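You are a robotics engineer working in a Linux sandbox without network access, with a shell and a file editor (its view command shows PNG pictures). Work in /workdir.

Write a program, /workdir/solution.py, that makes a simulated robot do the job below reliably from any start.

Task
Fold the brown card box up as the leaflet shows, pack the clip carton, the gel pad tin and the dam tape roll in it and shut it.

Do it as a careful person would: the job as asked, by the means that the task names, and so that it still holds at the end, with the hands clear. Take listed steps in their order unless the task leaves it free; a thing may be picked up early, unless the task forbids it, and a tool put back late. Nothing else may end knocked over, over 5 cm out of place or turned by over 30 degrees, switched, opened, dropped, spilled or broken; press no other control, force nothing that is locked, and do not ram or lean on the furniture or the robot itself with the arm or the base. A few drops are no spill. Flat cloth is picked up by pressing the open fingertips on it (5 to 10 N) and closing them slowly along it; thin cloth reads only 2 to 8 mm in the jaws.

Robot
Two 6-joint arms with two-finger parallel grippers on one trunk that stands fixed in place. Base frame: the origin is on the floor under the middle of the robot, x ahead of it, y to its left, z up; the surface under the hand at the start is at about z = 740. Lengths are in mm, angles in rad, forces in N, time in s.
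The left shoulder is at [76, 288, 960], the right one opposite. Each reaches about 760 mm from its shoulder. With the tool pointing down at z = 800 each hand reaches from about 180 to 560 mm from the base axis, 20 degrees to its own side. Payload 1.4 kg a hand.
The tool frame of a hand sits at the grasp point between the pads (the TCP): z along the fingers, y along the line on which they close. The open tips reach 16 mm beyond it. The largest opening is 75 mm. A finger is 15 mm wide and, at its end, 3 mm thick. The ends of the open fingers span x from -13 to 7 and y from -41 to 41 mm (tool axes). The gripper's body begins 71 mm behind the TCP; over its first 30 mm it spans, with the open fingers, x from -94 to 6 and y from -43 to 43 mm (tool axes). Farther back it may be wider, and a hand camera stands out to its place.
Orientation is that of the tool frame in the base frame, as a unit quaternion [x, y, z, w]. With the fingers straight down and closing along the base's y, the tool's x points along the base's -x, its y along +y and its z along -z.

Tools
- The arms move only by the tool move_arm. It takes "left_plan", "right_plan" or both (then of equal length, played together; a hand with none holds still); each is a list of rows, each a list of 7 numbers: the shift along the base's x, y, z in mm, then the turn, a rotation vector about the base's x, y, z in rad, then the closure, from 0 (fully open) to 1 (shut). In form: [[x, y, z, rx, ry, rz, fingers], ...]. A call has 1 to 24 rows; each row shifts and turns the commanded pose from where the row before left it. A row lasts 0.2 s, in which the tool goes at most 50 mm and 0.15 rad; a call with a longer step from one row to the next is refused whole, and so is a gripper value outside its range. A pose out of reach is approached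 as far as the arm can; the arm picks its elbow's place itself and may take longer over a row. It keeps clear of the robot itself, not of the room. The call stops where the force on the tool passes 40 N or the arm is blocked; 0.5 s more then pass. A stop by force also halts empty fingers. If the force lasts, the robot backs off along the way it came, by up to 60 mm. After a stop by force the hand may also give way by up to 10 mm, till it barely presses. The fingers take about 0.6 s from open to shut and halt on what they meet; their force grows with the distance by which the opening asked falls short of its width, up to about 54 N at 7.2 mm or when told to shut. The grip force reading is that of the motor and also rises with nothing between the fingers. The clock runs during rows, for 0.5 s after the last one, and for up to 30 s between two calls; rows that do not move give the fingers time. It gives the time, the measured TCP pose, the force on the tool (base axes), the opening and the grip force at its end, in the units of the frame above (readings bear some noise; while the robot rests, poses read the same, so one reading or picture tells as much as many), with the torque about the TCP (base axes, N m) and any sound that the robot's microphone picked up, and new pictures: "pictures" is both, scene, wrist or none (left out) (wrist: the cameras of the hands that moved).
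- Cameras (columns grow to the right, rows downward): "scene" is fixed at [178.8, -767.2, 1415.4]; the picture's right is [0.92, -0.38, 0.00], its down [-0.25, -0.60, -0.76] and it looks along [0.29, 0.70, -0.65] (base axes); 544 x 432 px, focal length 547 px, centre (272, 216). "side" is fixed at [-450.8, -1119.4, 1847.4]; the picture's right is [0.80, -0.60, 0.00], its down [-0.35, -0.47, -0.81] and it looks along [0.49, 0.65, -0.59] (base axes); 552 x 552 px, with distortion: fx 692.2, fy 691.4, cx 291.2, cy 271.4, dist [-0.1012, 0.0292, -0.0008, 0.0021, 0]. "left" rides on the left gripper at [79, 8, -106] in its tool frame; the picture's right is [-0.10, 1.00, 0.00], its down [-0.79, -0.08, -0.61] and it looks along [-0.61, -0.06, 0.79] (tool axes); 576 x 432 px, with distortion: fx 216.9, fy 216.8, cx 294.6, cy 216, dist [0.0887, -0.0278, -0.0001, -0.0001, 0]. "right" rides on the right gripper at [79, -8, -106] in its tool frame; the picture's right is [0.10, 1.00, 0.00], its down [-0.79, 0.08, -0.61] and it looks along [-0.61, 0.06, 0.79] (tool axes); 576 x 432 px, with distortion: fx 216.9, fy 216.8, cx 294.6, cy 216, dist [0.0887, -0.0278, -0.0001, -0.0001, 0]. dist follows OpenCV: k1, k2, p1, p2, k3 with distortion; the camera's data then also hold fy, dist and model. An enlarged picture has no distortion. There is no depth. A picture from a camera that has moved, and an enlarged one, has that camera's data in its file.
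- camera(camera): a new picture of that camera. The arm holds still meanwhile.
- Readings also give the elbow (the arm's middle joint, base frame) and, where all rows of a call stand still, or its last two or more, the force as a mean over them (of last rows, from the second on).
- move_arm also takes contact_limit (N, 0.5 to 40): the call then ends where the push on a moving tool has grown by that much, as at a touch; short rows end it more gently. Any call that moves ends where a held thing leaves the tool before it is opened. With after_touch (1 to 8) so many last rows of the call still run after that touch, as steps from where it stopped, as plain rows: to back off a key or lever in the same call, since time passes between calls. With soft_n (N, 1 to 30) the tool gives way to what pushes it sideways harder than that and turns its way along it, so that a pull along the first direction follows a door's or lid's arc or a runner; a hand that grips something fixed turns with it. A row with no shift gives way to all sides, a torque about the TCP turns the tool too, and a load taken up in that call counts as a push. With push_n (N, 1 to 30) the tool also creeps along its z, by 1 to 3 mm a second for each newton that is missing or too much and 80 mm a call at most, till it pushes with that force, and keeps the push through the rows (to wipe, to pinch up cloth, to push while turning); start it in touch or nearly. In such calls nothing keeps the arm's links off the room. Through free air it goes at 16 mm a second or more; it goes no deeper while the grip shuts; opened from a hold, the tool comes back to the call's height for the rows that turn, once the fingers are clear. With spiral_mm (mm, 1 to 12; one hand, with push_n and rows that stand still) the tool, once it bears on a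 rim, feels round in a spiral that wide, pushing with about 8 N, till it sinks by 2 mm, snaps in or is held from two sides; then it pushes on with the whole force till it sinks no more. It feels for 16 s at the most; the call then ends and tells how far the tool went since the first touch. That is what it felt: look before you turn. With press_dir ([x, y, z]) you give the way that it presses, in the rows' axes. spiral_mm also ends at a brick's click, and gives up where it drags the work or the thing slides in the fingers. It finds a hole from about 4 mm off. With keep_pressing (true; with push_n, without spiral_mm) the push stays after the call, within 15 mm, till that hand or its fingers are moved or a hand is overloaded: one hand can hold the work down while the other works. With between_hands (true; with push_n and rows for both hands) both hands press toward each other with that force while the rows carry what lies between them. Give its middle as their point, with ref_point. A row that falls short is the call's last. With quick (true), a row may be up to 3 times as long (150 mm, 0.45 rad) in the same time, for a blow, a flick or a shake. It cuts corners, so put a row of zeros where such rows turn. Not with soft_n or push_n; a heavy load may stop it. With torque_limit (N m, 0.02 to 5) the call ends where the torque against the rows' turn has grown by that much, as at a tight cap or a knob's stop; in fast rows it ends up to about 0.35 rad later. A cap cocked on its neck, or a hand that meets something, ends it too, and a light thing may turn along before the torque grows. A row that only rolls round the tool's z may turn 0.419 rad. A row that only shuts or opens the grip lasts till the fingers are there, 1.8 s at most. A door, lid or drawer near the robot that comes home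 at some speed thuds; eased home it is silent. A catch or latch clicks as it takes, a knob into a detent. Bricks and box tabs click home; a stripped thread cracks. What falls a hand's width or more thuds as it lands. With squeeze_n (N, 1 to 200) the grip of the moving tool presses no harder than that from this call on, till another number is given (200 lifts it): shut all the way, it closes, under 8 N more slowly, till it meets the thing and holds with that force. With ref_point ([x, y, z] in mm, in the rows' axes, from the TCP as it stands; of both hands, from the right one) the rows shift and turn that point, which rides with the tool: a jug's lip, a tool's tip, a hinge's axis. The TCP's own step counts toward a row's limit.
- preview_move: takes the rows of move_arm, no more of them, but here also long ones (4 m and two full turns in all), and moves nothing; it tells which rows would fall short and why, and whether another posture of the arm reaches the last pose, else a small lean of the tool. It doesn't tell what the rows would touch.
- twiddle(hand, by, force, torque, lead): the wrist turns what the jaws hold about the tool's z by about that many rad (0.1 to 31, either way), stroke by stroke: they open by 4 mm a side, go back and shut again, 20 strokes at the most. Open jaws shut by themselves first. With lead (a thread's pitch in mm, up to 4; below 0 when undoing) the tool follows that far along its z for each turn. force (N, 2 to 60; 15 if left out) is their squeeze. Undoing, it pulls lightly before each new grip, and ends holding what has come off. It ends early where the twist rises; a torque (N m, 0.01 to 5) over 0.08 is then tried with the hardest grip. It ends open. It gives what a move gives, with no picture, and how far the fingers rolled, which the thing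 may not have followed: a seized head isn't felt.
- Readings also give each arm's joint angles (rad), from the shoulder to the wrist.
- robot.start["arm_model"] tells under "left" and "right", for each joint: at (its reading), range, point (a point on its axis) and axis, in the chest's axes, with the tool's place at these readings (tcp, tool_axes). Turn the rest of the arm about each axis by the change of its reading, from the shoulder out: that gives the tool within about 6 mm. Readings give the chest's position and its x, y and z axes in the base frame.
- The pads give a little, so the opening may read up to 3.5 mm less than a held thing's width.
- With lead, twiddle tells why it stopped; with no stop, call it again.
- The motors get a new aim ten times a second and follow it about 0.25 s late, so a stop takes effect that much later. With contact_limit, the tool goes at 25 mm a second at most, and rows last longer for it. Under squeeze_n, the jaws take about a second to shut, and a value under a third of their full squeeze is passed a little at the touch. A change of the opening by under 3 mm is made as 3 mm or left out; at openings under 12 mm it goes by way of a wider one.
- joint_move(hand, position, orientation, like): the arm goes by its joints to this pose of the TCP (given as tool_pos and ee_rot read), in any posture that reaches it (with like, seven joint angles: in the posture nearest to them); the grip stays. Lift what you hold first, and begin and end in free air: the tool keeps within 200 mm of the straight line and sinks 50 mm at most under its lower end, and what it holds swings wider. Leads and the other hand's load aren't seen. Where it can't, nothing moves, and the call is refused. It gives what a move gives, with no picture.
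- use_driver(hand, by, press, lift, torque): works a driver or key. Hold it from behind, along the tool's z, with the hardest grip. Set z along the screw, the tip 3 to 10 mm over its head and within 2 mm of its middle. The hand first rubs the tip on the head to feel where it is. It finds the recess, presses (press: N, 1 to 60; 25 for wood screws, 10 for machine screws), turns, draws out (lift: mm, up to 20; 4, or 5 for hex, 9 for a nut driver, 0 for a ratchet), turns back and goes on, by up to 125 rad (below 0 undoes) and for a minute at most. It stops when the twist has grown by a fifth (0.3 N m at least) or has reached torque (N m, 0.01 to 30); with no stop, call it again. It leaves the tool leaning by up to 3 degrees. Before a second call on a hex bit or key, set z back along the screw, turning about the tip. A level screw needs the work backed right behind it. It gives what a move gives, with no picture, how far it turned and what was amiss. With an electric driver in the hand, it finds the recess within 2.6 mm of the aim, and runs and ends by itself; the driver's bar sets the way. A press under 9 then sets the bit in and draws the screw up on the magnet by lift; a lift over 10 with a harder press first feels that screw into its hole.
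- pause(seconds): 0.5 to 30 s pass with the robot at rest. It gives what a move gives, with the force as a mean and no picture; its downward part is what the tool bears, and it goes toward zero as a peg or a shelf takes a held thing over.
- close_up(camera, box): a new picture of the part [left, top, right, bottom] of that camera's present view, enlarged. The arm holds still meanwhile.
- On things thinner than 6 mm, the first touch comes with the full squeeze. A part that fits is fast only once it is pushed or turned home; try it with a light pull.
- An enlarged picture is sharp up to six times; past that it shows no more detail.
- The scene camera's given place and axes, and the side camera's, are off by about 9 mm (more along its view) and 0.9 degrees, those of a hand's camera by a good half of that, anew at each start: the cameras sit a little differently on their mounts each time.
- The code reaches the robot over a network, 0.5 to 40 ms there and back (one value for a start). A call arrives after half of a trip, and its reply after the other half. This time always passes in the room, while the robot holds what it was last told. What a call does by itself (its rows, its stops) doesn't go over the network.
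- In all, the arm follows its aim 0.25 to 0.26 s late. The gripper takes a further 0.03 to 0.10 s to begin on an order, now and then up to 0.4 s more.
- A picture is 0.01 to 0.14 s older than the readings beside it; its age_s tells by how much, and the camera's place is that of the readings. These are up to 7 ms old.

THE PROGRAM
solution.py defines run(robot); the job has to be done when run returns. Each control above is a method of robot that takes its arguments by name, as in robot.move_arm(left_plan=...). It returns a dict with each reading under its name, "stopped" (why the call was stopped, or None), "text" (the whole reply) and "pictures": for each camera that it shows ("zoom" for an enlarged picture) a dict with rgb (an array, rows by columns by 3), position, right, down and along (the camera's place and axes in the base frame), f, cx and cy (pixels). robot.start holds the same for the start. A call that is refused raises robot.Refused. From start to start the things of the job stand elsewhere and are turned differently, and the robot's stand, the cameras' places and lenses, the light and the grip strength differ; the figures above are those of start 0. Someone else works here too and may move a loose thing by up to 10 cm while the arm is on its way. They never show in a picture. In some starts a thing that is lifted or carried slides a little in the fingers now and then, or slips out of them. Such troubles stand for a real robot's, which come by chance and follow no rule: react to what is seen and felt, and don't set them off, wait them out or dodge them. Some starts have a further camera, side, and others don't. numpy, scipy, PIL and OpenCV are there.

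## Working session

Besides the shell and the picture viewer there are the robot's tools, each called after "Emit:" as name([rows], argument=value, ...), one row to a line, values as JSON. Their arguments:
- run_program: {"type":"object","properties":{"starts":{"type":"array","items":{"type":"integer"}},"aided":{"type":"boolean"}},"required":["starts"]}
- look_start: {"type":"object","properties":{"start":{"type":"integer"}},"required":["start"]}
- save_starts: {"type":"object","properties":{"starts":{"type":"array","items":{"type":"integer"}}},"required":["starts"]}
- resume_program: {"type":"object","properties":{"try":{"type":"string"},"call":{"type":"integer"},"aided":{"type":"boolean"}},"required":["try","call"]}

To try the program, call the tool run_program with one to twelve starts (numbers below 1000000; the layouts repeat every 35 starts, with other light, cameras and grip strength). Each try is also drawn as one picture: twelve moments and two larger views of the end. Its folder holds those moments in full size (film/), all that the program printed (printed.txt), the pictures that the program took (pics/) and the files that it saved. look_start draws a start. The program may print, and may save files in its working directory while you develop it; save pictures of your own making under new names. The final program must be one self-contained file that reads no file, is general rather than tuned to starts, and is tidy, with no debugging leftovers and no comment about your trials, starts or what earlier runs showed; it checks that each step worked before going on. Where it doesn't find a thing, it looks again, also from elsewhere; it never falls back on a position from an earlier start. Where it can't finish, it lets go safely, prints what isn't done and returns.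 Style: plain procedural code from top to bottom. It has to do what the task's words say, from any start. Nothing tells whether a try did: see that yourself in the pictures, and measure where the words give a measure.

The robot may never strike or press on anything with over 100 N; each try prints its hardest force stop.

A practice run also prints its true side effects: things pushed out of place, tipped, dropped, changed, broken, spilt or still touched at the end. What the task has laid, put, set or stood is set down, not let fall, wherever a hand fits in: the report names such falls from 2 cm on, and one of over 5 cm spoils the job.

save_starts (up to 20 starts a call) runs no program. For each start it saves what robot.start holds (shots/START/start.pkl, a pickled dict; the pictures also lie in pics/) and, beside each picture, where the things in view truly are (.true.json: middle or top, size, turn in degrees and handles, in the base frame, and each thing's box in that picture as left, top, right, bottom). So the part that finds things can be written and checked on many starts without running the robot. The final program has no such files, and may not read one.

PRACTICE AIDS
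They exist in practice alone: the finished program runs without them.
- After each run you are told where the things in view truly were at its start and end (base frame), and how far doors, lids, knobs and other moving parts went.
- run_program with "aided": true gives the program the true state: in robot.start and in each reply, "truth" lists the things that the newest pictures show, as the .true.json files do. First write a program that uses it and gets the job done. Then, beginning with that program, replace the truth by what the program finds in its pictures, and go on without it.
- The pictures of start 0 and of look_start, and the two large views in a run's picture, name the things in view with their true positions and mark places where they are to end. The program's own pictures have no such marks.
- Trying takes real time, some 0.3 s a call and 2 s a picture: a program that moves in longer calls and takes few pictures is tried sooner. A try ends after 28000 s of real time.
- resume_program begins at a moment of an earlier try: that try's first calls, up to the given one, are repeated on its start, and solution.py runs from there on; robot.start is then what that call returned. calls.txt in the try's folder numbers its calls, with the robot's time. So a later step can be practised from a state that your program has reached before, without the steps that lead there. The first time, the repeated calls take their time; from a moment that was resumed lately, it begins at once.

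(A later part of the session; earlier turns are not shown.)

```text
truly, at the end (base frame, mm): brown card box middle [386.0, -28.0, 741.0], turned -1.0 degrees; brown card box inside top [387.0, -26.0, 743.0], turned -1.0 degrees; gel pad tin middle [379.0, -3.0, 752.0], turned -114.0 degrees; dam tape roll middle [340.0, -47.0, 752.0], turned -136.0 degrees; brown card box left front ear middle [329.0, -93.0, 766.0], turned to 89.6 degrees (shut 90.0, open 0.0); brown card box wall top middle [386.0, -94.0, 791.0], turned to 89.1 degrees (shut 90.0, open 0.0); brown card box front wall middle [386.0, -97.0, 766.0], turned to 89.4 degrees (shut 90.0, open 0.0); brown card box inner wall middle [386.0, -90.0, 766.0], turned to 90.1 degrees (shut 90.0, open 0.0); brown card box lid flap middle [386.0, -85.0, 770.0], turned to 86.9 degrees (shut 90.0, open 0.0); brown card box right front ear middle [443.0, -94.0, 766.0], turned to 89.6 degrees (shut 90.0, open 0.0); brown card box left back ear middle [329.0, 39.0, 765.0], turned to 89.5 degrees (shut 90.0, open 0.0); brown card box back wall middle [387.0, 43.0, 766.0], turned to 87.4 degrees (shut 90.0, open 0.0); brown card box left side middle [300.0, -26.0, 766.0], turned to 91.0 degrees (shut 90.0, open 0.0); brown card box left lid wing middle [304.0, -22.0, 772.0], turned to 88.8 degrees (shut 90.0, open 0.0); brown card box lid middle [387.0, -21.0, 790.0], turned to 92.8 degrees (shut 90.0, open 0.0); brown card box right back ear middle [447.0, 38.0, 766.0], turned to 89.4 degrees (shut 90.0, open 0.0)
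truly, parts that move: brown card box inner wall turns from 90 (shut) to 0 (open) degrees: 0 at the start, 0 to 112.3 on the way, 90.1 at the end; brown card box left back ear turns from 90 (shut) to 0 (open) degrees: 0 at the start, -8.4 to 153.3 on the way, 89.5 at the end; brown card box wall top turns from 90 (shut) to 0 (open) degrees: -0 at the start, -0.2 to 98.5 on the way, 89.1 at the end; brown card box left side turns from 90 (shut) to 0 (open) degrees: -0 at the start, -0 to 138.6 on the way, 91 at the end; brown card box front wall turns from 90 (shut) to 0 (open) degrees: -0 at the start, -2.5 to 90.7 on the way, 89.4 at the end; brown card box left front ear turns from 90 (shut) to 0 (open) degrees: -0 at the start, -8.4 to 153.9 on the way, 89.6 at the end; brown card box left lid wing turns from 90 (shut) to 0 (open) degrees: 0 at the start, 0 to 150.3 on the way, 88.8 at the end; brown card box right front ear turns from 90 (shut) to 0 (open) degrees: -0 at the start, -13.7 to 153.5 on the way, 89.6 at the end
Drawing back: a move was cut short (stopped in row 2 (right hand): the force on the tool passed its limit at 40 N (the readings are from after the stop); the commanded pose is now the measured one)
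The box is folded, packed and shut.

start 222: the program ran to its end; ended at 1161 s after 429 calls; force stops 0; side effects: none; picture: runs/105_start222/film.png
truly, at the start (base frame, mm): brown card box middle [316.0, -39.0, 741.0], turned -86.0 degrees; clip carton middle [433.0, -305.0, 750.0], turned 31.0 degrees; brown card box inside top [318.0, -39.0, 743.0], turned -86.0 degrees; gel pad tin middle [323.0, -341.0, 749.0], turned -97.0 degrees; dam tape roll middle [405.0, 160.0, 749.0], turned -166.0 degrees; brown card box left side middle [308.0, 72.0, 741.0], turned to 0.0 degrees (shut 90.0, open 0.0); brown card box left front ear middle [214.0, 65.0, 741.0], turned to -0.0 degrees (shut 90.0, open 0.0); brown card box front wall middle [223.0, -46.0, 741.0], turned to -0.0 degrees (shut 90.0, open 0.0); brown card box wall top middle [195.0, -48.0, 741.0], turned to -0.0 degrees (shut 90.0, open 0.0); brown card box right side middle [324.0, -150.0, 741.0], turned to 0.0 degrees (shut 90.0, open 0.0); brown card box inner wall middle [168.0, -50.0, 741.0], turned to -0.0 degrees (shut 90.0, open 0.0); brown card box left back ear middle [401.0, 78.0, 741.0], turned to 0.0 degrees (shut 90.0, open 0.0); brown card box right back ear middle [417.0, -143.0, 741.0], turned to 0.0 degrees (shut 90.0, open 0.0); brown card box right front ear middle [229.0, -157.0, 741.0], turned to -0.0 degrees (shut 90.0, open 0.0); brown card box back wall middle [410.0, -33.0, 741.0], turned to -0.0 degrees (shut 90.0, open 0.0); brown card box right lid wing middle [508.0, -126.0, 741.0], turned to 0.0 degrees (shut 90.0, open 0.0)
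truly, at the end (base frame, mm): brown card box middle [380.0, -21.0, 741.0], turned -1.0 degrees; clip carton middle [425.0, -21.0, 753.0], turned 89.0 degrees; brown card box inside top [380.0, -20.0, 743.0], turned -1.0 degrees; gel pad tin middle [371.0, 5.0, 752.0], turned -82.0 degrees; dam tape roll middle [334.0, -38.0, 752.0], turned -167.0 degrees; brown card box left front ear middle [321.0, -86.0, 766.0], turned to 89.6 degrees (shut 90.0, open 0.0); brown card box wall top middle [379.0, -87.0, 790.0], turned to 90.7 degrees (shut 90.0, open 0.0); brown card box front wall middle [378.0, -91.0, 766.0], turned to 89.4 degrees (shut 90.0, open 0.0); brown card box inner wall middle [379.0, -83.0, 766.0], turned to 88.5 degrees (shut 90.0, open 0.0); brown card box lid flap middle [379.0, -79.0, 767.0], turned to 85.8 degrees (shut 90.0, open 0.0); brown card box left back ear middle [322.0, 46.0, 766.0], turned to 89.5 degrees (shut 90.0, open 0.0); brown card box back wall middle [382.0, 49.0, 766.0], turned to 87.5 degrees (shut 90.0, open 0.0); brown card box left side middle [293.0, -19.0, 766.0], turned to 89.5 degrees (shut 90.0, open 0.0); brown card box left lid wing middle [298.0, -15.0, 770.0], turned to 88.2 degrees (shut 90.0, open 0.0); brown card box lid middle [380.0, -14.0, 789.0], turned to 93.9 degrees (shut 90.0, open 0.0); brown card box right back ear middle [441.0, 43.0, 766.0], turned to 89.4 degrees (shut 90.0, open 0.0)
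truly, parts that move: brown card box left side turns from 90 (shut) to 0 (open) degrees: 0 at the start, 0 to 138.8 on the way, 89.5 at the end; brown card box left front ear turns from 90 (shut) to 0 (open) degrees: -0 at the start, -8.8 to 154 on the way, 89.6 at the end; brown card box front wall turns from 90 (shut) to 0 (open) degrees: -0 at the start, -1.3 to 91.3 on the way, 89.4 at the end; brown card box wall top turns from 90 (shut) to 0 (open) degrees: -0 at the start, -0.4 to 98.3 on the way, 90.7 at the end; brown card box right side turns from 90 (shut) to 0 (open) degrees: 0 at the start, 0 to 140.6 on the way, 89.5 at the end; brown card box inner wall turns from 90 (shut) to 0 (open) degrees: -0 at the start, -0 to 108.4 on the way, 88.5 at the end; brown card box left back ear turns from 90 (shut) to 0 (open) degrees: 0 at the start, -8.7 to 153.6 on the way, 89.5 at the end; brown card box right back ear turns from 90 (shut) to 0 (open) degrees: 0 at the start, -12.5 to 153.2 on the way, 89.4 at the end
The box is folded, packed and shut.

start 225: the program ran to its end; ended at 1166 s after 426 calls; force stops 0; side effects: none; picture: runs/105_start225/film.png
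truly, at the start (base frame, mm): brown card box middle [396.0, 35.0, 741.0], turned -13.0 degrees; clip carton middle [259.0, -199.0, 750.0], turned -35.0 degrees; brown card box inside top [396.0, 37.0, 743.0], turned -13.0 degrees; gel pad tin middle [375.0, -267.0, 749.0], turned 139.0 degrees; dam tape roll middle [257.0, 340.0, 749.0], turned -87.0 degrees; brown card box left back ear middle [309.0, 151.0, 741.0], turned to 0.0 degrees (shut 90.0, open 0.0); brown card box inner wall middle [362.0, -110.0, 741.0], turned to 0.0 degrees (shut 90.0, open 0.0); brown card box left side middle [287.0, 61.0, 741.0], turned to -0.0 degrees (shut 90.0, open 0.0); brown card box wall top middle [368.0, -83.0, 741.0], turned to -0.0 degrees (shut 90.0, open 0.0); brown card box front wall middle [374.0, -56.0, 741.0], turned to -0.0 degrees (shut 90.0, open 0.0); brown card box left front ear middle [266.0, -32.0, 741.0], turned to -0.0 degrees (shut 90.0, open 0.0); brown card box back wall middle [417.0, 127.0, 741.0], turned to -0.0 degrees (shut 90.0, open 0.0); brown card box left lid wing middle [340.0, 239.0, 741.0], turned to 0.0 degrees (shut 90.0, open 0.0); brown card box lid middle [437.0, 213.0, 741.0], turned to -0.0 degrees (shut 90.0, open 0.0); brown card box right front ear middle [482.0, -83.0, 741.0], turned to -0.0 degrees (shut 90.0, open 0.0); brown card box right back ear middle [525.0, 101.0, 741.0], turned to 0.0 degrees (shut 90.0, open 0.0)
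truly, at the end (base frame, mm): brown card box middle [372.0, -27.0, 741.0], turned -2.0 degrees; clip carton middle [415.0, -28.0, 753.0], turned 88.0 degrees; brown card box inside top [372.0, -26.0, 743.0], turned -2.0 degrees; gel pad tin middle [361.0, -1.0, 752.0], turned 109.0 degrees; dam tape roll middle [325.0, -45.0, 752.0], turned -102.0 degrees; brown card box wall top middle [370.0, -93.0, 791.0], turned to 89.6 degrees (shut 90.0, open 0.0); brown card box left front ear middle [313.0, -91.0, 766.0], turned to 89.6 degrees (shut 90.0, open 0.0); brown card box front wall middle [370.0, -97.0, 766.0], turned to 89.4 degrees (shut 90.0, open 0.0); brown card box inner wall middle [370.0, -89.0, 766.0], turned to 89.5 degrees (shut 90.0, open 0.0); brown card box lid flap middle [370.0, -85.0, 769.0], turned to 86.5 degrees (shut 90.0, open 0.0); brown card box right front ear middle [428.0, -95.0, 766.0], turned to 89.6 degrees (shut 90.0, open 0.0); brown card box left back ear middle [315.0, 40.0, 766.0], turned to 89.5 degrees (shut 90.0, open 0.0); brown card box left side middle [286.0, -25.0, 766.0], turned to 90.6 degrees (shut 90.0, open 0.0); brown card box back wall middle [374.0, 43.0, 766.0], turned to 87.4 degrees (shut 90.0, open 0.0); brown card box left lid wing middle [290.0, -20.0, 771.0], turned to 88.7 degrees (shut 90.0, open 0.0); brown card box lid middle [372.0, -20.0, 790.0], turned to 93.1 degrees (shut 90.0, open 0.0)
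truly, parts that move: brown card box left back ear turns from 90 (shut) to 0 (open) degrees: 0 at the start, -12.6 to 153.7 on the way, 89.5 at the end; brown card box inner wall turns from 90 (shut) to 0 (open) degrees: 0 at the start, 0 to 104.4 on the way, 89.5 at the end; brown card box left side turns from 90 (shut) to 0 (open) degrees: -0 at the start, -0 to 140.6 on the way, 90.6 at the end; brown card box wall top turns from 90 (shut) to 0 (open) degrees: -0 at the start, -0.3 to 98.5 on the way, 89.6 at the end; brown card box front wall turns from 90 (shut) to 0 (open) degrees: -0 at the start, -0.9 to 90.8 on the way, 89.4 at the end; brown card box left front ear turns from 90 (shut) to 0 (open) degrees: -0 at the start, -12.6 to 153.3 on the way, 89.6 at the end; brown card box back wall turns from 90 (shut) to 0 (open) degrees: -0 at the start, -2.1 to 90.5 on the way, 87.4 at the end; brown card box left lid wing turns from 90 (shut) to 0 (open) degrees: 0 at the start, 0 to 150.6 on the way, 88.7 at the end
The box is folded, packed and shut.

start 228: the program ran to its end; ended at 1199 s after 443 calls; force stops 0; side effects: none; picture: runs/105_start228/film.png
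truly, at the start (base frame, mm): brown card box middle [344.0, -63.0, 741.0], turned -92.0 degrees; clip carton middle [225.0, -287.0, 750.0], turned 121.0 degrees; brown card box inside top [346.0, -63.0, 743.0], turned -92.0 degrees; gel pad tin middle [321.0, -286.0, 749.0], turned -89.0 degrees; dam tape roll middle [230.0, 146.0, 749.0], turned -112.0 degrees; brown card box left front ear middle [253.0, 51.0, 741.0], turned to -0.0 degrees (shut 90.0, open 0.0); brown card box front wall middle [250.0, -60.0, 741.0], turned to -0.0 degrees (shut 90.0, open 0.0); brown card box wall top middle [222.0, -59.0, 741.0], turned to -0.0 degrees (shut 90.0, open 0.0); brown card box left side middle [348.0, 48.0, 741.0], turned to 0.0 degrees (shut 90.0, open 0.0); brown card box inner wall middle [195.0, -58.0, 741.0], turned to -0.0 degrees (shut 90.0, open 0.0); brown card box right front ear middle [245.0, -171.0, 741.0], turned to -0.0 degrees (shut 90.0, open 0.0); brown card box left back ear middle [441.0, 45.0, 741.0], turned to 0.0 degrees (shut 90.0, open 0.0); brown card box back wall middle [438.0, -66.0, 741.0], turned to -0.0 degrees (shut 90.0, open 0.0); brown card box right side middle [340.0, -174.0, 741.0], turned to 0.0 degrees (shut 90.0, open 0.0); brown card box right back ear middle [434.0, -177.0, 741.0], turned to 0.0 degrees (shut 90.0, open 0.0); brown card box left lid wing middle [532.0, 31.0, 741.0], turned to 0.0 degrees (shut 90.0, open 0.0)
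truly, at the end (base frame, mm): brown card box middle [388.0, -24.0, 741.0], turned -1.0 degrees; clip carton middle [432.0, -25.0, 753.0], turned -91.0 degrees; brown card box inside top [388.0, -22.0, 743.0], turned -1.0 degrees; gel pad tin middle [379.0, 1.0, 752.0], turned -75.0 degrees; dam tape roll middle [339.0, -43.0, 752.0], turned 174.0 degrees; brown card box left front ear middle [329.0, -89.0, 766.0], turned to 89.6 degrees (shut 90.0, open 0.0); brown card box wall top middle [387.0, -90.0, 790.0], turned to 91.1 degrees (shut 90.0, open 0.0); brown card box front wall middle [387.0, -93.0, 766.0], turned to 89.4 degrees (shut 90.0, open 0.0); brown card box inner wall middle [387.0, -86.0, 766.0], turned to 88.1 degrees (shut 90.0, open 0.0); brown card box lid flap middle [387.0, -81.0, 767.0], turned to 85.6 degrees (shut 90.0, open 0.0); brown card box right front ear middle [444.0, -91.0, 766.0], turned to 89.6 degrees (shut 90.0, open 0.0); brown card box left back ear middle [330.0, 43.0, 766.0], turned to 89.4 degrees (shut 90.0, open 0.0); brown card box back wall middle [389.0, 46.0, 766.0], turned to 87.5 degrees (shut 90.0, open 0.0); brown card box left side middle [301.0, -22.0, 766.0], turned to 89.6 degrees (shut 90.0, open 0.0); brown card box left lid wing middle [305.0, -18.0, 770.0], turned to 88.3 degrees (shut 90.0, open 0.0); brown card box lid middle [388.0, -17.0, 789.0], turned to 94.1 degrees (shut 90.0, open 0.0)
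truly, parts that move: brown card box left front ear turns from 90 (shut) to 0 (open) degrees: -0 at the start, -10.1 to 154.2 on the way, 89.6 at the end; brown card box front wall turns from 90 (shut) to 0 (open) degrees: -0 at the start, -3.3 to 91.2 on the way, 89.4 at the end; brown card box wall top turns from 90 (shut) to 0 (open) degrees: -0 at the start, -0.3 to 98.6 on the way, 91.1 at the end; brown card box left side turns from 90 (shut) to 0 (open) degrees: 0 at the start, 0 to 139.4 on the way, 89.6 at the end; brown card box inner wall turns from 90 (shut) to 0 (open) degrees: -0 at the start, -0 to 109.2 on the way, 88.1 at the end; brown card box right front ear turns from 90 (shut) to 0 (open) degrees: -0 at the start, -8 to 154.5 on the way, 89.6 at the end; brown card box left back ear turns from 90 (shut) to 0 (open) degrees: 0 at the start, -10.1 to 154.4 on the way, 89.4 at the end; brown card box back wall turns from 90 (shut) to 0 (open) degrees: -0 at the start, -1.2 to 90.5 on the way, 87.5 at the end
The box is folded, packed and shut.

start 231: the program ran to its end; ended at 1252 s after 473 calls; force stops 0; side effects: none; picture: runs/105_start231/film.png
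truly, at the start (base frame, mm): brown card box middle [439.0, -103.0, 741.0], turned -85.0 degrees; clip carton middle [464.0, -298.0, 750.0], turned -149.0 degrees; brown card box inside top [440.0, -103.0, 743.0], turned -85.0 degrees; gel pad tin middle [451.0, -403.0, 749.0], turned 82.0 degrees; dam tape roll middle [440.0, 94.0, 749.0], turned 75.0 degrees; brown card box left front ear middle [335.0, 0.0, 741.0], turned to -0.0 degrees (shut 90.0, open 0.0); brown card box inner wall middle [290.0, -115.0, 741.0], turned to -0.0 degrees (shut 90.0, open 0.0); brown card box wall top middle [317.0, -113.0, 741.0], turned to -0.0 degrees (shut 90.0, open 0.0); brown card box left side middle [430.0, 8.0, 741.0], turned to 0.0 degrees (shut 90.0, open 0.0); brown card box right front ear middle [353.0, -221.0, 741.0], turned to -0.0 degrees (shut 90.0, open 0.0); brown card box front wall middle [345.0, -110.0, 741.0], turned to -0.0 degrees (shut 90.0, open 0.0); brown card box right side middle [448.0, -214.0, 741.0], turned to 0.0 degrees (shut 90.0, open 0.0); brown card box left back ear middle [522.0, 15.0, 741.0], turned to 0.0 degrees (shut 90.0, open 0.0); brown card box right back ear middle [540.0, -206.0, 741.0], turned to 0.0 degrees (shut 90.0, open 0.0); brown card box back wall middle [532.0, -95.0, 741.0], turned to -0.0 degrees (shut 90.0, open 0.0); brown card box left lid wing middle [615.0, 12.0, 741.0], turned to 0.0 degrees (shut 90.0, open 0.0)
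truly, at the end (base frame, mm): brown card box middle [388.0, -31.0, 741.0], turned -1.0 degrees; clip carton middle [434.0, -31.0, 753.0], turned -91.0 degrees; brown card box inside top [388.0, -29.0, 743.0], turned -1.0 degrees; gel pad tin middle [380.0, -3.0, 752.0], turned 83.0 degrees; dam tape roll middle [342.0, -50.0, 752.0], turned 74.0 degrees; brown card box left front ear middle [330.0, -95.0, 766.0], turned to 89.6 degrees (shut 90.0, open 0.0); brown card box wall top middle [387.0, -97.0, 790.0], turned to 90.7 degrees (shut 90.0, open 0.0); brown card box front wall middle [387.0, -100.0, 766.0], turned to 89.4 degrees (shut 90.0, open 0.0); brown card box inner wall middle [387.0, -93.0, 766.0], turned to 88.5 degrees (shut 90.0, open 0.0); brown card box lid flap middle [387.0, -89.0, 766.0], turned to 86.5 degrees (shut 90.0, open 0.0); brown card box right front ear middle [444.0, -98.0, 766.0], turned to 89.6 degrees (shut 90.0, open 0.0); brown card box left back ear middle [331.0, 36.0, 766.0], turned to 89.5 degrees (shut 90.0, open 0.0); brown card box back wall middle [390.0, 39.0, 766.0], turned to 88.5 degrees (shut 90.0, open 0.0); brown card box left side middle [302.0, -29.0, 766.0], turned to 90.5 degrees (shut 90.0, open 0.0); brown card box left lid wing middle [306.0, -25.0, 770.0], turned to 88.3 degrees (shut 90.0, open 0.0); brown card box lid middle [389.0, -24.0, 788.0], turned to 93.4 degrees (shut 90.0, open 0.0)
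truly, parts that move: brown card box left front ear turns from 90 (shut) to 0 (open) degrees: -0 at the start, -9.8 to 153.5 on the way, 89.6 at the end; brown card box inner wall turns from 90 (shut) to 0 (open) degrees: -0 at the start, -0 to 110.8 on the way, 88.5 at the end; brown card box wall top turns from 90 (shut) to 0 (open) degrees: -0 at the start, -0.4 to 98.4 on the way, 90.7 at the end; brown card box left side turns from 90 (shut) to 0 (open) degrees: 0 at the start, 0 to 139.3 on the way, 90.5 at the end; brown card box right front ear turns from 90 (shut) to 0 (open) degrees: -0 at the start, -9.6 to 153.9 on the way, 89.6 at the end; brown card box front wall turns from 90 (shut) to 0 (open) degrees: -0 at the start, -0.9 to 91 on the way, 89.4 at the end; brown card box right side turns from 90 (shut) to 0 (open) degrees: 0 at the start, 0 to 139.2 on the way, 89.4 at the end; brown card box left back ear turns from 90 (shut) to 0 (open) degrees: 0 at the start, -9.8 to 154 on the way, 89.5 at the end
The box is folded, packed and shut.

start 236: the program ran to its end; ended at 1239 s after 454 calls; force stops 0; side effects: none; picture: runs/105_start236/film.png
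truly, at the start (base frame, mm): brown card box middle [463.0, -6.0, 741.0], turned -83.0 degrees; clip carton middle [511.0, -292.0, 750.0], turned -101.0 degrees; brown card box inside top [464.0, -5.0, 743.0], turned -83.0 degrees; gel pad tin middle [662.0, -302.0, 749.0], turned 27.0 degrees; dam tape roll middle [502.0, 229.0, 749.0], turned -75.0 degrees; brown card box left front ear middle [354.0, 92.0, 741.0], turned to -0.0 degrees (shut 90.0, open 0.0); brown card box inner wall middle [315.0, -25.0, 741.0], turned to 0.0 degrees (shut 90.0, open 0.0); brown card box wall top middle [342.0, -21.0, 741.0], turned to -0.0 degrees (shut 90.0, open 0.0); brown card box front wall middle [370.0, -18.0, 741.0], turned to -0.0 degrees (shut 90.0, open 0.0); brown card box left side middle [448.0, 105.0, 741.0], turned to -0.0 degrees (shut 90.0, open 0.0); brown card box right front ear middle [383.0, -128.0, 741.0], turned to -0.0 degrees (shut 90.0, open 0.0); brown card box left back ear middle [541.0, 116.0, 741.0], turned to 0.0 degrees (shut 90.0, open 0.0); brown card box right side middle [477.0, -116.0, 741.0], turned to -0.0 degrees (shut 90.0, open 0.0); brown card box back wall middle [556.0, 7.0, 741.0], turned to -0.0 degrees (shut 90.0, open 0.0); brown card box right back ear middle [569.0, -104.0, 741.0], turned to 0.0 degrees (shut 90.0, open 0.0); brown card box left lid wing middle [633.0, 118.0, 741.0], turned to 0.0 degrees (shut 90.0, open 0.0)
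truly, at the end (base frame, mm): brown card box middle [388.0, -29.0, 741.0], turned -2.0 degrees; clip carton middle [433.0, -29.0, 753.0], turned -93.0 degrees; brown card box inside top [388.0, -28.0, 743.0], turned -2.0 degrees; gel pad tin middle [378.0, -4.0, 752.0], turned 72.0 degrees; dam tape roll middle [339.0, -49.0, 752.0], turned -76.0 degrees; brown card box left front ear middle [328.0, -93.0, 766.0], turned to 89.6 degrees (shut 90.0, open 0.0); brown card box wall top middle [385.0, -95.0, 791.0], turned to 89.9 degrees (shut 90.0, open 0.0); brown card box front wall middle [385.0, -99.0, 766.0], turned to 89.4 degrees (shut 90.0, open 0.0); brown card box inner wall middle [385.0, -91.0, 766.0], turned to 89.3 degrees (shut 90.0, open 0.0); brown card box lid flap middle [386.0, -87.0, 769.0], turned to 86.8 degrees (shut 90.0, open 0.0); brown card box right front ear middle [443.0, -98.0, 766.0], turned to 89.6 degrees (shut 90.0, open 0.0); brown card box left back ear middle [332.0, 39.0, 766.0], turned to 89.5 degrees (shut 90.0, open 0.0); brown card box back wall middle [391.0, 41.0, 766.0], turned to 87.5 degrees (shut 90.0, open 0.0); brown card box left side middle [302.0, -26.0, 766.0], turned to 90.7 degrees (shut 90.0, open 0.0); brown card box left lid wing middle [306.0, -22.0, 772.0], turned to 88.2 degrees (shut 90.0, open 0.0); brown card box lid middle [388.0, -22.0, 790.0], turned to 92.9 degrees (shut 90.0, open 0.0)
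truly, parts that move: brown card box left front ear turns from 90 (shut) to 0 (open) degrees: -0 at the start, -8.6 to 153.5 on the way, 89.6 at the end; brown card box inner wall turns from 90 (shut) to 0 (open) degrees: 0 at the start, 0 to 109.5 on the way, 89.3 at the end; brown card box wall top turns from 90 (shut) to 0 (open) degrees: -0 at the start, -0.5 to 98.2 on the way, 89.9 at the end; brown card box front wall turns from 90 (shut) to 0 (open) degrees: -0 at the start, -1.3 to 91 on the way, 89.4 at the end; brown card box left side turns from 90 (shut) to 0 (open) degrees: -0 at the start, -0 to 138.7 on the way, 90.7 at the end; brown card box right front ear turns from 90 (shut) to 0 (open) degrees: -0 at the start, -11.6 to 154.5 on the way, 89.6 at the end; brown card box left back ear turns from 90 (shut) to 0 (open) degrees: 0 at the start, -8.6 to 154.1 on the way, 89.5 at the end; brown card box right side turns from 90 (shut) to 0 (open) degrees: -0 at the start, -0 to 140.1 on the way, 89.3 at the end
Drawing back: a move was cut short (stopped in row 18 (right hand): the arm was blocked (hand on something outside); the commanded pose is now the measured one)
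The box is folded, packed and shut.

start 243: the program ran to its end; ended at 1201 s after 444 calls; force stops 0; side effects: none; picture: runs/105_start243/film.png
truly, at the start (base frame, mm): brown card box middle [327.0, 100.0, 741.0], turned -129.0 degrees; clip carton middle [326.0, -123.0, 750.0], turned 0.0 degrees; brown card box inside top [328.0, 99.0, 743.0], turned -129.0 degrees; gel pad tin middle [460.0, -227.0, 749.0], turned 87.0 degrees; dam tape roll middle [337.0, 357.0, 749.0], turned 99.0 degrees; brown card box right back ear middle [330.0, -45.0, 741.0], turned to 0.0 degrees (shut 90.0, open 0.0); brown card box front wall middle [254.0, 159.0, 741.0], turned to -0.0 degrees (shut 90.0, open 0.0); brown card box right side middle [257.0, 14.0, 741.0], turned to -0.0 degrees (shut 90.0, open 0.0); brown card box wall top middle [232.0, 176.0, 741.0], turned to -0.0 degrees (shut 90.0, open 0.0); brown card box inner wall middle [211.0, 194.0, 741.0], turned to 0.0 degrees (shut 90.0, open 0.0); brown card box left front ear middle [323.0, 246.0, 741.0], turned to -0.0 degrees (shut 90.0, open 0.0); brown card box left side middle [397.0, 187.0, 741.0], turned to -0.0 degrees (shut 90.0, open 0.0); brown card box right lid wing middle [408.0, -94.0, 741.0], turned to 0.0 degrees (shut 90.0, open 0.0); brown card box right front ear middle [183.0, 73.0, 741.0], turned to -0.0 degrees (shut 90.0, open 0.0); brown card box back wall middle [400.0, 41.0, 741.0], turned to -0.0 degrees (shut 90.0, open 0.0); brown card box left back ear middle [469.0, 128.0, 741.0], turned to 0.0 degrees (shut 90.0, open 0.0)
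truly, at the end (base frame, mm): brown card box middle [386.0, -27.0, 741.0], turned -1.0 degrees; clip carton middle [433.0, -28.0, 753.0], turned 89.0 degrees; brown card box inside top [386.0, -25.0, 743.0], turned -1.0 degrees; gel pad tin middle [377.0, 0.0, 752.0], turned 87.0 degrees; dam tape roll middle [339.0, -46.0, 752.0], turned 98.0 degrees; brown card box left front ear middle [329.0, -92.0, 766.0], turned to 89.6 degrees (shut 90.0, open 0.0); brown card box wall top middle [386.0, -93.0, 791.0], turned to 90.2 degrees (shut 90.0, open 0.0); brown card box front wall middle [386.0, -96.0, 766.0], turned to 89.4 degrees (shut 90.0, open 0.0); brown card box inner wall middle [386.0, -89.0, 766.0], turned to 89.0 degrees (shut 90.0, open 0.0); brown card box lid flap middle [386.0, -84.0, 769.0], turned to 86.4 degrees (shut 90.0, open 0.0); brown card box right front ear middle [443.0, -93.0, 766.0], turned to 89.6 degrees (shut 90.0, open 0.0); brown card box left back ear middle [328.0, 40.0, 766.0], turned to 89.5 degrees (shut 90.0, open 0.0); brown card box left side middle [300.0, -25.0, 766.0], turned to 90.4 degrees (shut 90.0, open 0.0); brown card box back wall middle [387.0, 44.0, 766.0], turned to 87.4 degrees (shut 90.0, open 0.0); brown card box left lid wing middle [304.0, -21.0, 771.0], turned to 88.5 degrees (shut 90.0, open 0.0); brown card box lid middle [386.0, -19.0, 790.0], turned to 93.2 degrees (shut 90.0, open 0.0)
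truly, parts that move: brown card box right back ear turns from 90 (shut) to 0 (open) degrees: 0 at the start, -11.4 to 154.1 on the way, 89.4 at the end; brown card box front wall turns from 90 (shut) to 0 (open) degrees: -0 at the start, -2.1 to 91.2 on the way, 89.4 at the end; brown card box right side turns from 90 (shut) to 0 (open) degrees: -0 at the start, -0 to 140 on the way, 89.4 at the end; brown card box wall top turns from 90 (shut) to 0 (open) degrees: -0 at the start, -0.1 to 98.8 on the way, 90.2 at the end; brown card box inner wall turns from 90 (shut) to 0 (open) degrees: 0 at the start, 0 to 110.5 on the way, 89 at the end; brown card box left front ear turns from 90 (shut) to 0 (open) degrees: -0 at the start, -5.6 to 153.8 on the way, 89.6 at the end; brown card box left side turns from 90 (shut) to 0 (open) degrees: -0 at the start, -0 to 137.2 on the way, 90.4 at the end; brown card box right lid wing turns from 90 (shut) to 0 (open) degrees: 0 at the start, -0.1 to 151.2 on the way, 88.7 at the end
Drawing back: a move was cut short (stopped in row 12 (right hand): the held thing left the tool; the commanded pose is now the measured one)
The box is folded, packed and shut.
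```

```bash
cd /workdir; ls runs/105_start216 runs/105_start216/pics | head -120; cat runs/105_start216/printed.txt | tail -20; wc -l runs/105_start216/calls.txt
```

```text
runs/105_start216:
calls.txt
film
film.png
pics
printed.txt
solution.py

runs/105_start216/pics:
000_left.json
000_left.png
000_right.json
000_right.png
000_scene.json
000_scene.png
000_side.json
000_side.png
001_left.json
001_left.png
001_right.json
001_right.png
001_scene.json
001_scene.png
002_left.json
002_left.png
006_left.json
006_left.png
007_left.json
007_left.png
009_left.json
009_left.png
013_left.json
013_left.png
014_left.json
014_left.png
017_right.json
017_right.png
019_right.json
019_right.png
021_right.json
021_right.png
023_right.json
023_right.png
025_right.json
025_right.png
029_right.json
029_right.png
030_right.json
030_right.png
033_left.json
033_left.png
033_right.json
033_right.png
033_scene.json
033_scene.png
034_zoom.json
034_zoom.png
037_right.json
037_right.png
051_left.json
051_left.png
051_right.json
051_right.png
051_scene.json
051_scene.png
054_right.json
054_right.png
065_left.json
065_left.png
065_right.json
065_right.png
065_scene.json
065_scene.png
068_right.json
068_right.png
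081_left.json
081_left.png
081_right.json
081_right.png
081_scene.json
081_scene.png
083_right.json
083_right.png
086_right.json
086_right.png
099_left.json
099_left.png
099_right.json
099_right.png
099_scene.json
099_scene.png
101_right.json
101_right.png
104_right.json
104_right.png
117_left.json
117_left.png
117_right.json
117_right.png
117_scene.json
117_scene.png
119_right.json
119_right.png
121_right.json
121_right.png
135_left.json
135_left.png
135_right.json
135_right.png
135_scene.json
135_scene.png
Drawing back: the hand missed the gel pad tin
Drawing back: the hand missed the gel pad tin
Drawing back: the hand missed the gel pad tin
Drawing back: the hand missed the gel pad tin
Drawing back: the hand missed the gel pad tin
Giving up: the gel pad tin is in the way. Not done: making room for the box, folding the sides up, folding the ears in, rolling the front wall, folding the back wall, the wings and the flap, packing, shutting the lid
113 runs/105_start216/calls.txt
```

```bash
cd /workdir; cat q6.py
```

```text
# ---------------------------------------------------------------- carrying the things

PACKED = {'clip carton': (46, 2), 'gel pad tin': (-8, 26), 'dam tape roll': (-45, -20)}  # places on the box's base
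SQUEEZE = 14
GRASP = 20  # the TCP's height over a held thing's underside


def obstacles(name):
    """Points on the raised parts of the box and on the other things."""
    points = outline_points(S['box'])
    others = [thing_points(other, spot) for other, spot in S['things'].items() if other != name]
    return np.vstack([points[points[:, 2] > TABLE + 8], *others])


def hovering(R):
    """From a hold to where the hand waits and looks: back along fingers that point at the robot, else straight up."""
    return 75 * (-R[:, 2] if R[0, 2] < 0 else UP)


def holds_at(hand, name, spot, lean, opening, points):
    """The turns of the hand that can hold a thing at a spot, each with a mark for its reach and its room.

    A spot's turn may be left open."""
    p, options = spot[:3] + GRASP * UP, []
    for turn in np.arange(-180, 180, 15) if is_round(name) or np.isnan(spot[3]) else spot[3] + vec(0, 180):
        R = about(UP, turn) @ tool(0, *lean)
        reach = min(ease(hand, p + lift, R) for lift in (0, 20 * UP, hovering(R)))
        if reach > 0.2:
            options.append((min(reach, clearance(p, R, opening, points) / 6), turn, R))
    return options


def route(hand, name, first, last):
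    """Way points for a held thing between two poses of the TCP, as low as the box and the other things allow."""
    points, options = obstacles(name), []
    far = points[:, 0].max() + 70
    for corners in ([], [(far, first[0][1]), (far, last[0][1])]):
        corners = np.array([first[0][:2], *corners, last[0][:2]])
        lengths = np.r_[0, np.cumsum(np.linalg.norm(np.diff(corners, axis=0), axis=1) + 1e-6)]
        parts, poses = np.linspace(0, 1, int(lengths[-1] / 30) + 6), []
        for part, (_, turned) in zip(parts, between(hand, *[(p + R @ TIP, R) for p, R in (first, last)], parts)):
            R = about(UP, heading(turned[:, 1]) - heading(first[1][:, 1])) @ first[1]
            p = vec(*(np.interp(part * lengths[-1], lengths, corners[:, i]) for i in (0, 1)), TABLE + GRASP + 18)
            under = points[np.linalg.norm(points[:, :2] - p[:2], axis=1) < SIZES[name][0] / 2 + 25, 2]
            p[2] = max(p[2], under.max(initial=0) + GRASP + 14)
            while clearance(p, R, SIZES[name][1], points) < 12:
                p[2] += 8
            poses.append((p, R))
        heights = [p[2] for p, _ in poses]
        poses = [(vec(*p[:2], max(heights[max(i - 1, 0):i + 2])), R) for i, (p, R) in enumerate(poses)]
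        if all(ease(hand, *pose) > 0.1 for pose in poses):
            options.append((-max(heights) - lengths[-1] / 20, [way(*pose) for pose in poses]))
    return best_of(options, (0, None))[1]


def plan_carry(name, goal):
    """The hand that suits best, and its axes at the start and at the goal. None where there is no way."""
    spot, points, options = S['things'][name], obstacles(name), []
    for lean in [(out, across) for across in (0, -8, 8, -16, 16) for out in (0, 15, -15, 30, -30, -42)]:
        for hand in HANDS:
            firsts = holds_at(hand, name, spot, lean, SIZES[name][1] + 16, points)
            lasts = holds_at(hand, name, goal, lean, SIZES[name][1] + 5, points) if firsts else []
            options += [(min(a[0], b[0]) - abs(lean[0]) / 100 - abs(lean[1]) / 30 - abs(wrap(a[1] - b[1])) / 600,
                         hand, a[2], b[2]) for a in firsts for b in lasts]
        if best_of(options, [0])[0] > 0.75:
            break
    for mark, hand, first, last in sorted(options, key=lambda option: -option[0])[:40:2]:
        if mark > -0.6 and route(hand, name, (spot[:3] + GRASP * UP, first), (goal[:3] + GRASP * UP, last)):
            return hand, first, last
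    return None


def hover_over(name, goal):
    """Bring a hand over a thing and look again, until it is where the hand expects it. Gives the plan to carry it."""
    for _ in range(4):
        spot, plan = S['things'][name], plan_carry(name, goal)
        if plan is None:
            raise Trouble(f'no hand can carry the {name}')
        hand, first, last = plan
        above = way(spot[:3] + GRASP * UP + hovering(first), first, 0, at=np.zeros(3))
        travel({OTHER[hand]: parked(OTHER[hand]), hand: above}, hold=3)
        match, seen = spot_thing(name, in_base(hand_view(hand, call('camera', camera=hand)['pictures'][hand])))
        if match < 0.5:
            raise Trouble(f'the {name} is not where it was')
        S['things'][name] = seen
        twist = 0 if is_round(name) else wrap(2 * (seen[3] - spot[3])) / 2
        if np.linalg.norm(seen[:2] - spot[:2]) < 12 and abs(twist) < 8:
            return hand, about(UP, twist) @ first, last
    raise Trouble(f'the {name} does not stay in its place')


def carry(name, goal):
    """Pick a thing up and set it down at a spot. Where the way is cut short, the thing is taken back."""
    width = SIZES[name][1]
    hand, first, last = hover_over(name, goal)
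    p, end = S['things'][name][:3] + GRASP * UP, goal[:3] + GRASP * UP
    path = route(hand, name, (p, first), (end, last))
    if path is None:
        raise Trouble(f'there is no way for the {name}')
    move({hand: way(p + 0.4 * hovering(first), first, closure(min(width + 18, 75)))})
    settle(hand, within=1.5)
    move({hand: way(p)}, speed=60)
    move({hand: way(grip=1)}, hold=6, squeeze_n=SQUEEZE)
    if not width - 8 < read_width(hand) < width + 3:
        raise Trouble(f'the hand missed the {name}')
    try:
        move({hand: path + [way(end + 28 * UP, last)]}, speed=120)
        settle(hand)
    except Trouble:
        if read_width(hand) > width - 8:
            travel({hand: way(p, first, at=np.zeros(3))}, speed=100)
        raise
    move({hand: [way(end), way(force=-1.5 * UP)]}, speed=40)
    S['things'][name] = vec(*goal[:3], heading(last[:, 1]) - 90)
    release = [way(force=np.zeros(3)), way(grip=closure(width + 6), seconds=0.8), way(seconds=0.6)]
    move({hand: release + [way(end + 70 * UP)]}, speed=80, squeeze_n=200)


def drag(name, goal):
    """Draw a thing that no hand can take some way towards a goal, with the shut fingertips on its top."""
    spot, points, options = S['things'][name], obstacles(name), []
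    shift = (goal[:3] - spot[:3]) * [1, 1, 0]
    first = spot[:3] + SIZES[name][2] * UP - 6 * unit(shift)  # behind its middle, so that it doesn't tip
    last = first + shift * min(90 / np.linalg.norm(shift), 1)
    leans = (0, 0), (15, 0), (-15, 0), (30, 0), (-30, 0), (0, 30), (0, 45), (0, 60)
    for R in [about(UP, turn) @ tool(0, *lean) for turn in range(-180, 180, 15) for lean in leans]:
        room = min(clearance(p - R @ TIP, R, 0, points) for p in (first, last)) / 6
        for hand in HANDS:
            mark = min(room, *(ease(hand, p - R @ TIP, R) for p in (first + 0.4 * hovering(R), first, last)))
            if mark > 0.1:
                options.append((mark - R[2, 2], hand, R))
    if not options:
        raise Trouble(f'no hand reaches the {name}')
    _, hand, R = best_of(options)
    travel({OTHER[hand]: parked(OTHER[hand]), hand: way(first + 0.4 * hovering(R), R, 1, at=TIP)})
    move({hand: [way(first), way(force=-6 * UP)]}, speed=40)
    move({hand: way(last, force=3 * unit(shift) - 6 * UP)}, speed=60)
    move({hand: [way(force=np.zeros(3)), way(last + 0.4 * hovering(R))]}, speed=80)


def in_the_way(spot, place):
    """Whether a thing at this spot would be where the box is worked on, or where it passes on its way to a place."""
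    swept = np.vstack([outline_points(on_the_way(place, part))[::3] for part in np.linspace(0, 1, 12)])
    return -385 < spot[1] < 330 or np.linalg.norm(swept[:, :2] - spot[:2], axis=1).min() < 65


def set_aside(name, place):
    """Carry a thing to the nearest free spot beside the working room, or else draw it nearer to the hands."""
    here, others = S['things'][name], [spot for other, spot in S['things'].items() if other != name]
    spots = [vec(x, y, TABLE, np.nan) for x in np.arange(max(S['edge'] + 60, 300), 580, 35)
             for y in (-410, -450, -490, 350, 400, 450, 490)]
    spots = [spot for spot in spots
             if not in_the_way(spot, place) and all(np.linalg.norm(spot[:2] - other[:2]) > 100 for other in others)]
    for spot in sorted(spots, key=lambda spot: np.linalg.norm(spot[:2] - here[:2]) + abs(spot[0] - 420))[:8]:
        if plan_carry(name, spot):
            carry(name, spot)
            return
    drag(name, vec(430, np.clip(here[1], -450, 450), TABLE))


def packed_spot(name):
    box = S['box']
    return vec(*(box['p'] + box['R'] @ [*PACKED[name], 1.5]), heading(box['R'][:, 1]))


def put_in(name):
    """Carry a thing to its place in the box. Where no hand can, get it to where one can."""
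    goal = packed_spot(name)
    if plan_carry(name, goal):
        carry(name, goal)
    elif is_in_box(S['things'][name]):
        drag(name, goal)
    else:
        set_aside(name, place_for('lid'))


def is_packed(name, spare):
    """Whether a thing lies at its place in the box, clear of where wings and flap go in, give or take `spare`."""
    x, y, _ = ((thing_points(name, S['things'][name]) - S['box']['p']) @ S['box']['R']).T
    off = np.hypot(*(vec(x.mean(), y.mean()) - PACKED[name]))
    return off < 14 + 4 * spare and np.abs(x).max() < 80 + spare and -57 - spare < y.min() and y.max() < 66 + spare


# ---------------------------------------------------------------- trying and checking

# Where the box lies for each part of the work (x, y, turn), and how far at least behind the table's edge.
PLACES = {'sides': (338, 0, -90, None), 'ears': (358, 0, 0, None), 'walls': (365, 0, 0, 95),
          'left wing': (440, -150, 5, None), 'right wing': (400, -120, 20, None), 'lid': (375, -30, 0, 60)}


def place_for(work):
    x, y, turn, room = PLACES[work]
    return vec(x if room is None else max(x, S['edge'] + room), y, turn)


def safely(step, *arguments):
    """Do a step, and draw back if it goes wrong. Tells whether it ran to its end."""
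    try:
        step(*arguments)
    except (Trouble, S['robot'].Refused) as trouble:
        print(f'Drawing back: {trouble}')
        back_off()
        return False
    return True


def attempt(step, *arguments):
    """Try a step, then look at the box."""
    safely(step, *arguments)
    if not safely(observe, step, arguments[0]):
        observe(step, arguments[0])


def clear_table(place):
    """Set aside each thing that is in the way of the box, until it is seen to be out of it."""
    find_things(*SIZES)
    for name in SIZES:
        for _ in range(5):
            if not in_the_way(S['things'][name], place):
                break
            safely(set_aside, name, place)
            S['cams'] = look_from(POSTS[0])
            find_things(*SIZES)
        else:
            raise Trouble(f'the {name} is in the way')
    observe(set_aside, None)


def bring_box(place, reach=18, turn=6):
    """Move the box until it is seen to lie level at a place (x, y, turn)."""
    for _ in range(12):
        if lies_at(place, reach, turn) and angle('base') < 8:
            return
        if angle('back wall') > 20:
            attempt(shift_by_front, place)
        else:
            attempt(shift_by_side if max(angle('left side'), angle('right side')) > 70 else slide_blank, place)
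    raise Trouble('the box could not be brought to its working place')


def fold(step, name, least, place):
    """Repeat a step, with the box at its place, until the panel is seen to stand at the least angle."""
    for _ in range(4):
        if angle(name) >= least:
            return
        if step is fold_wing:
            attempt(hold_front, place)
        else:
            bring_box(place)
        if step is not fold_wing or S['busy']:
            attempt(step, name)
    if angle(name) < least:
        raise Trouble(f'the {name} is not folded')


# ---------------------------------------------------------------- the job

def make_room():
    calibrate()
    clear_table(place_for('sides'))
    bring_box(place_for('sides'), 12, 5)
    recheck_calibration()


def fold_sides():
    for name in ('left side', 'right side'):
        fold(pry_up, name, 11, place_for('sides'))
        fold(push_over, name, 76, place_for('sides'))


def fold_ears():
    for name in ('left back ear', 'right back ear', 'left front ear', 'right front ear'):
        fold(fold_ear, name, 83, place_for('ears'))


def fold_front():
    for _ in range(5):
        bring_box(place_for('walls'))
        attempt(roll_front, 'front wall')
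        if angle('front wall') > 80:
            bring_box(place_for('walls'))
            attempt(press_tabs, 'front wall')
        if S['locked']:
            return
    if angle('front wall') < 80:
        raise Trouble('the front wall does not stay up')
    print('The front wall stands, but its tabs were not heard to click.')


def fold_lid():
    fold(raise_back, 'back wall', 25, place_for('walls'))
    fold(fold_wing, 'left lid wing', 82, place_for('left wing'))
    fold(fold_wing, 'right lid wing', 82, place_for('right wing'))
    attempt(shift_by_front, place_for('lid'))
    fold(fold_flap, 'lid flap', 55, place_for('lid'))


def pack():
    """Carry one thing after the other into the box, until all are seen to lie in it."""
    tries = dict.fromkeys(SIZES, 0)
    while True:
        bring_box(place_for('lid'))
        for name in SIZES:
            find_things(name)
            if not is_packed(name, 6 * max(tries[name] - 1, 0)):
                break
        else:
            return
        if tries[name] == 5:
            raise Trouble(f'the {name} is not packed')
        tries[name] += 1
        attempt(put_in, name)


def shut_box():
    fold(shut_lid, 'lid', 86, place_for('lid'))


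JOB = [('making room for the box', make_room),
       ('folding the sides up', fold_sides),
       ('folding the ears in', fold_ears),
       ('rolling the front wall', fold_front),
       ('folding the back wall, the wings and the flap', fold_lid),
       ('packing', pack),
       ('shutting the lid', shut_box)]


def begin(robot):
    """Set up what the program knows."""
    S.clear()
    S.update(
        robot=robot,
        reply=robot.start,  # the latest readings
        arm={h: dict(grip=0.0, at=TIP, lag=LAG) for h in HANDS},  # what each arm aims at and is commanded to
        busy=set(),  # the hands that keep hold of the box from one step to the next
        cal={h: np.zeros(17) for h in HANDS},  # each arm's calibration
        scene=np.zeros(6),  # by how much the scene camera is off
        views=[],  # what the hand cameras have seen of the flat blank
        spots=[],  # the places in which it lay meanwhile
        tips={h: [] for h in HANDS},  # where they have seen their own fingertips
        cams=[],  # the cameras with their latest pictures
        edge=None,  # the x of the table's front edge
        box=flat_box(400, 0, 0),  # the state of the box; a stand-in until the box is found
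        things={},  # each thing's spot
        origin=None, axes=None,  # of the crease that is worked on
        clicks=0, locked=False)  # how many clicks have been heard, and whether the front wall's tabs are home
    pictures = robot.start['pictures']
    S['lens'] = {h: hand_view(h, pictures[h]) for h in HANDS} | dict(scene=pictures['scene'])  # the cameras as given
    for h in HANDS:
        adopt(h)


def run(robot):
    begin(robot)
    for i, (_, part) in enumerate(JOB):
        try:
            part()
        except Exception as trouble:  # whatever it is, the hands have to let go
            print(f'Giving up: {trouble}. Not done:', ', '.join(words for words, _ in JOB[i:]))
            back_off()
            break
    else:
        print('The box is folded, packed and shut.')
    safely(travel, {h: parked(h) for h in HANDS})
```

```bash
cd /workdir; cut -c1-260 runs/105_start216/calls.txt | sed -n 1,60p
```

```text
1 4.0 s move_arm
2 9.8 s move_arm
3 15.7 s move_arm
4 16.4 s move_arm
5 21.2 s move_arm
6 26.5 s move_arm
7 32.6 s move_arm
8 33.5 s move_arm
9 37.9 s move_arm
10 42.5 s move_arm
11 47.5 s move_arm
12 52.7 s move_arm
13 58.2 s move_arm
14 63.9 s move_arm
15 69.8 s move_arm
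16 76.3 s move_arm
17 77.6 s move_arm
18 83.1 s move_arm
19 88.0 s move_arm
20 90.4 s move_arm
21 91.6 s close_up
22 98.3 s move_arm
23 98.4 s camera
24 100.3 s move_arm
25 101.4 s move_arm
26 102.5 s move_arm
27 104.1 s move_arm
28 107.2 s move_arm
29 110.2 s move_arm
30 111.3 s move_arm
31 112.4 s move_arm
32 114.3 s move_arm
33 117.9 s move_arm
34 122.0 s move_arm
35 129.9 s move_arm
36 129.9 s camera
37 131.6 s move_arm
38 132.8 s move_arm
39 133.9 s move_arm
40 135.4 s move_arm
41 141.6 s move_arm
42 144.3 s move_arm
43 145.0 s joint_move
44 148.0 s move_arm
45 148.8 s joint_move
46 152.8 s move_arm
47 162.2 s move_arm
48 162.2 s camera
49 163.9 s move_arm
50 165.0 s move_arm
51 166.2 s move_arm
52 167.3 s move_arm
53 168.4 s move_arm
54 170.0 s move_arm
55 175.9 s move_arm
56 178.6 s move_arm
57 179.4 s joint_move
58 182.3 s move_arm
59 183.0 s joint_move
60 187.1 s move_arm
```

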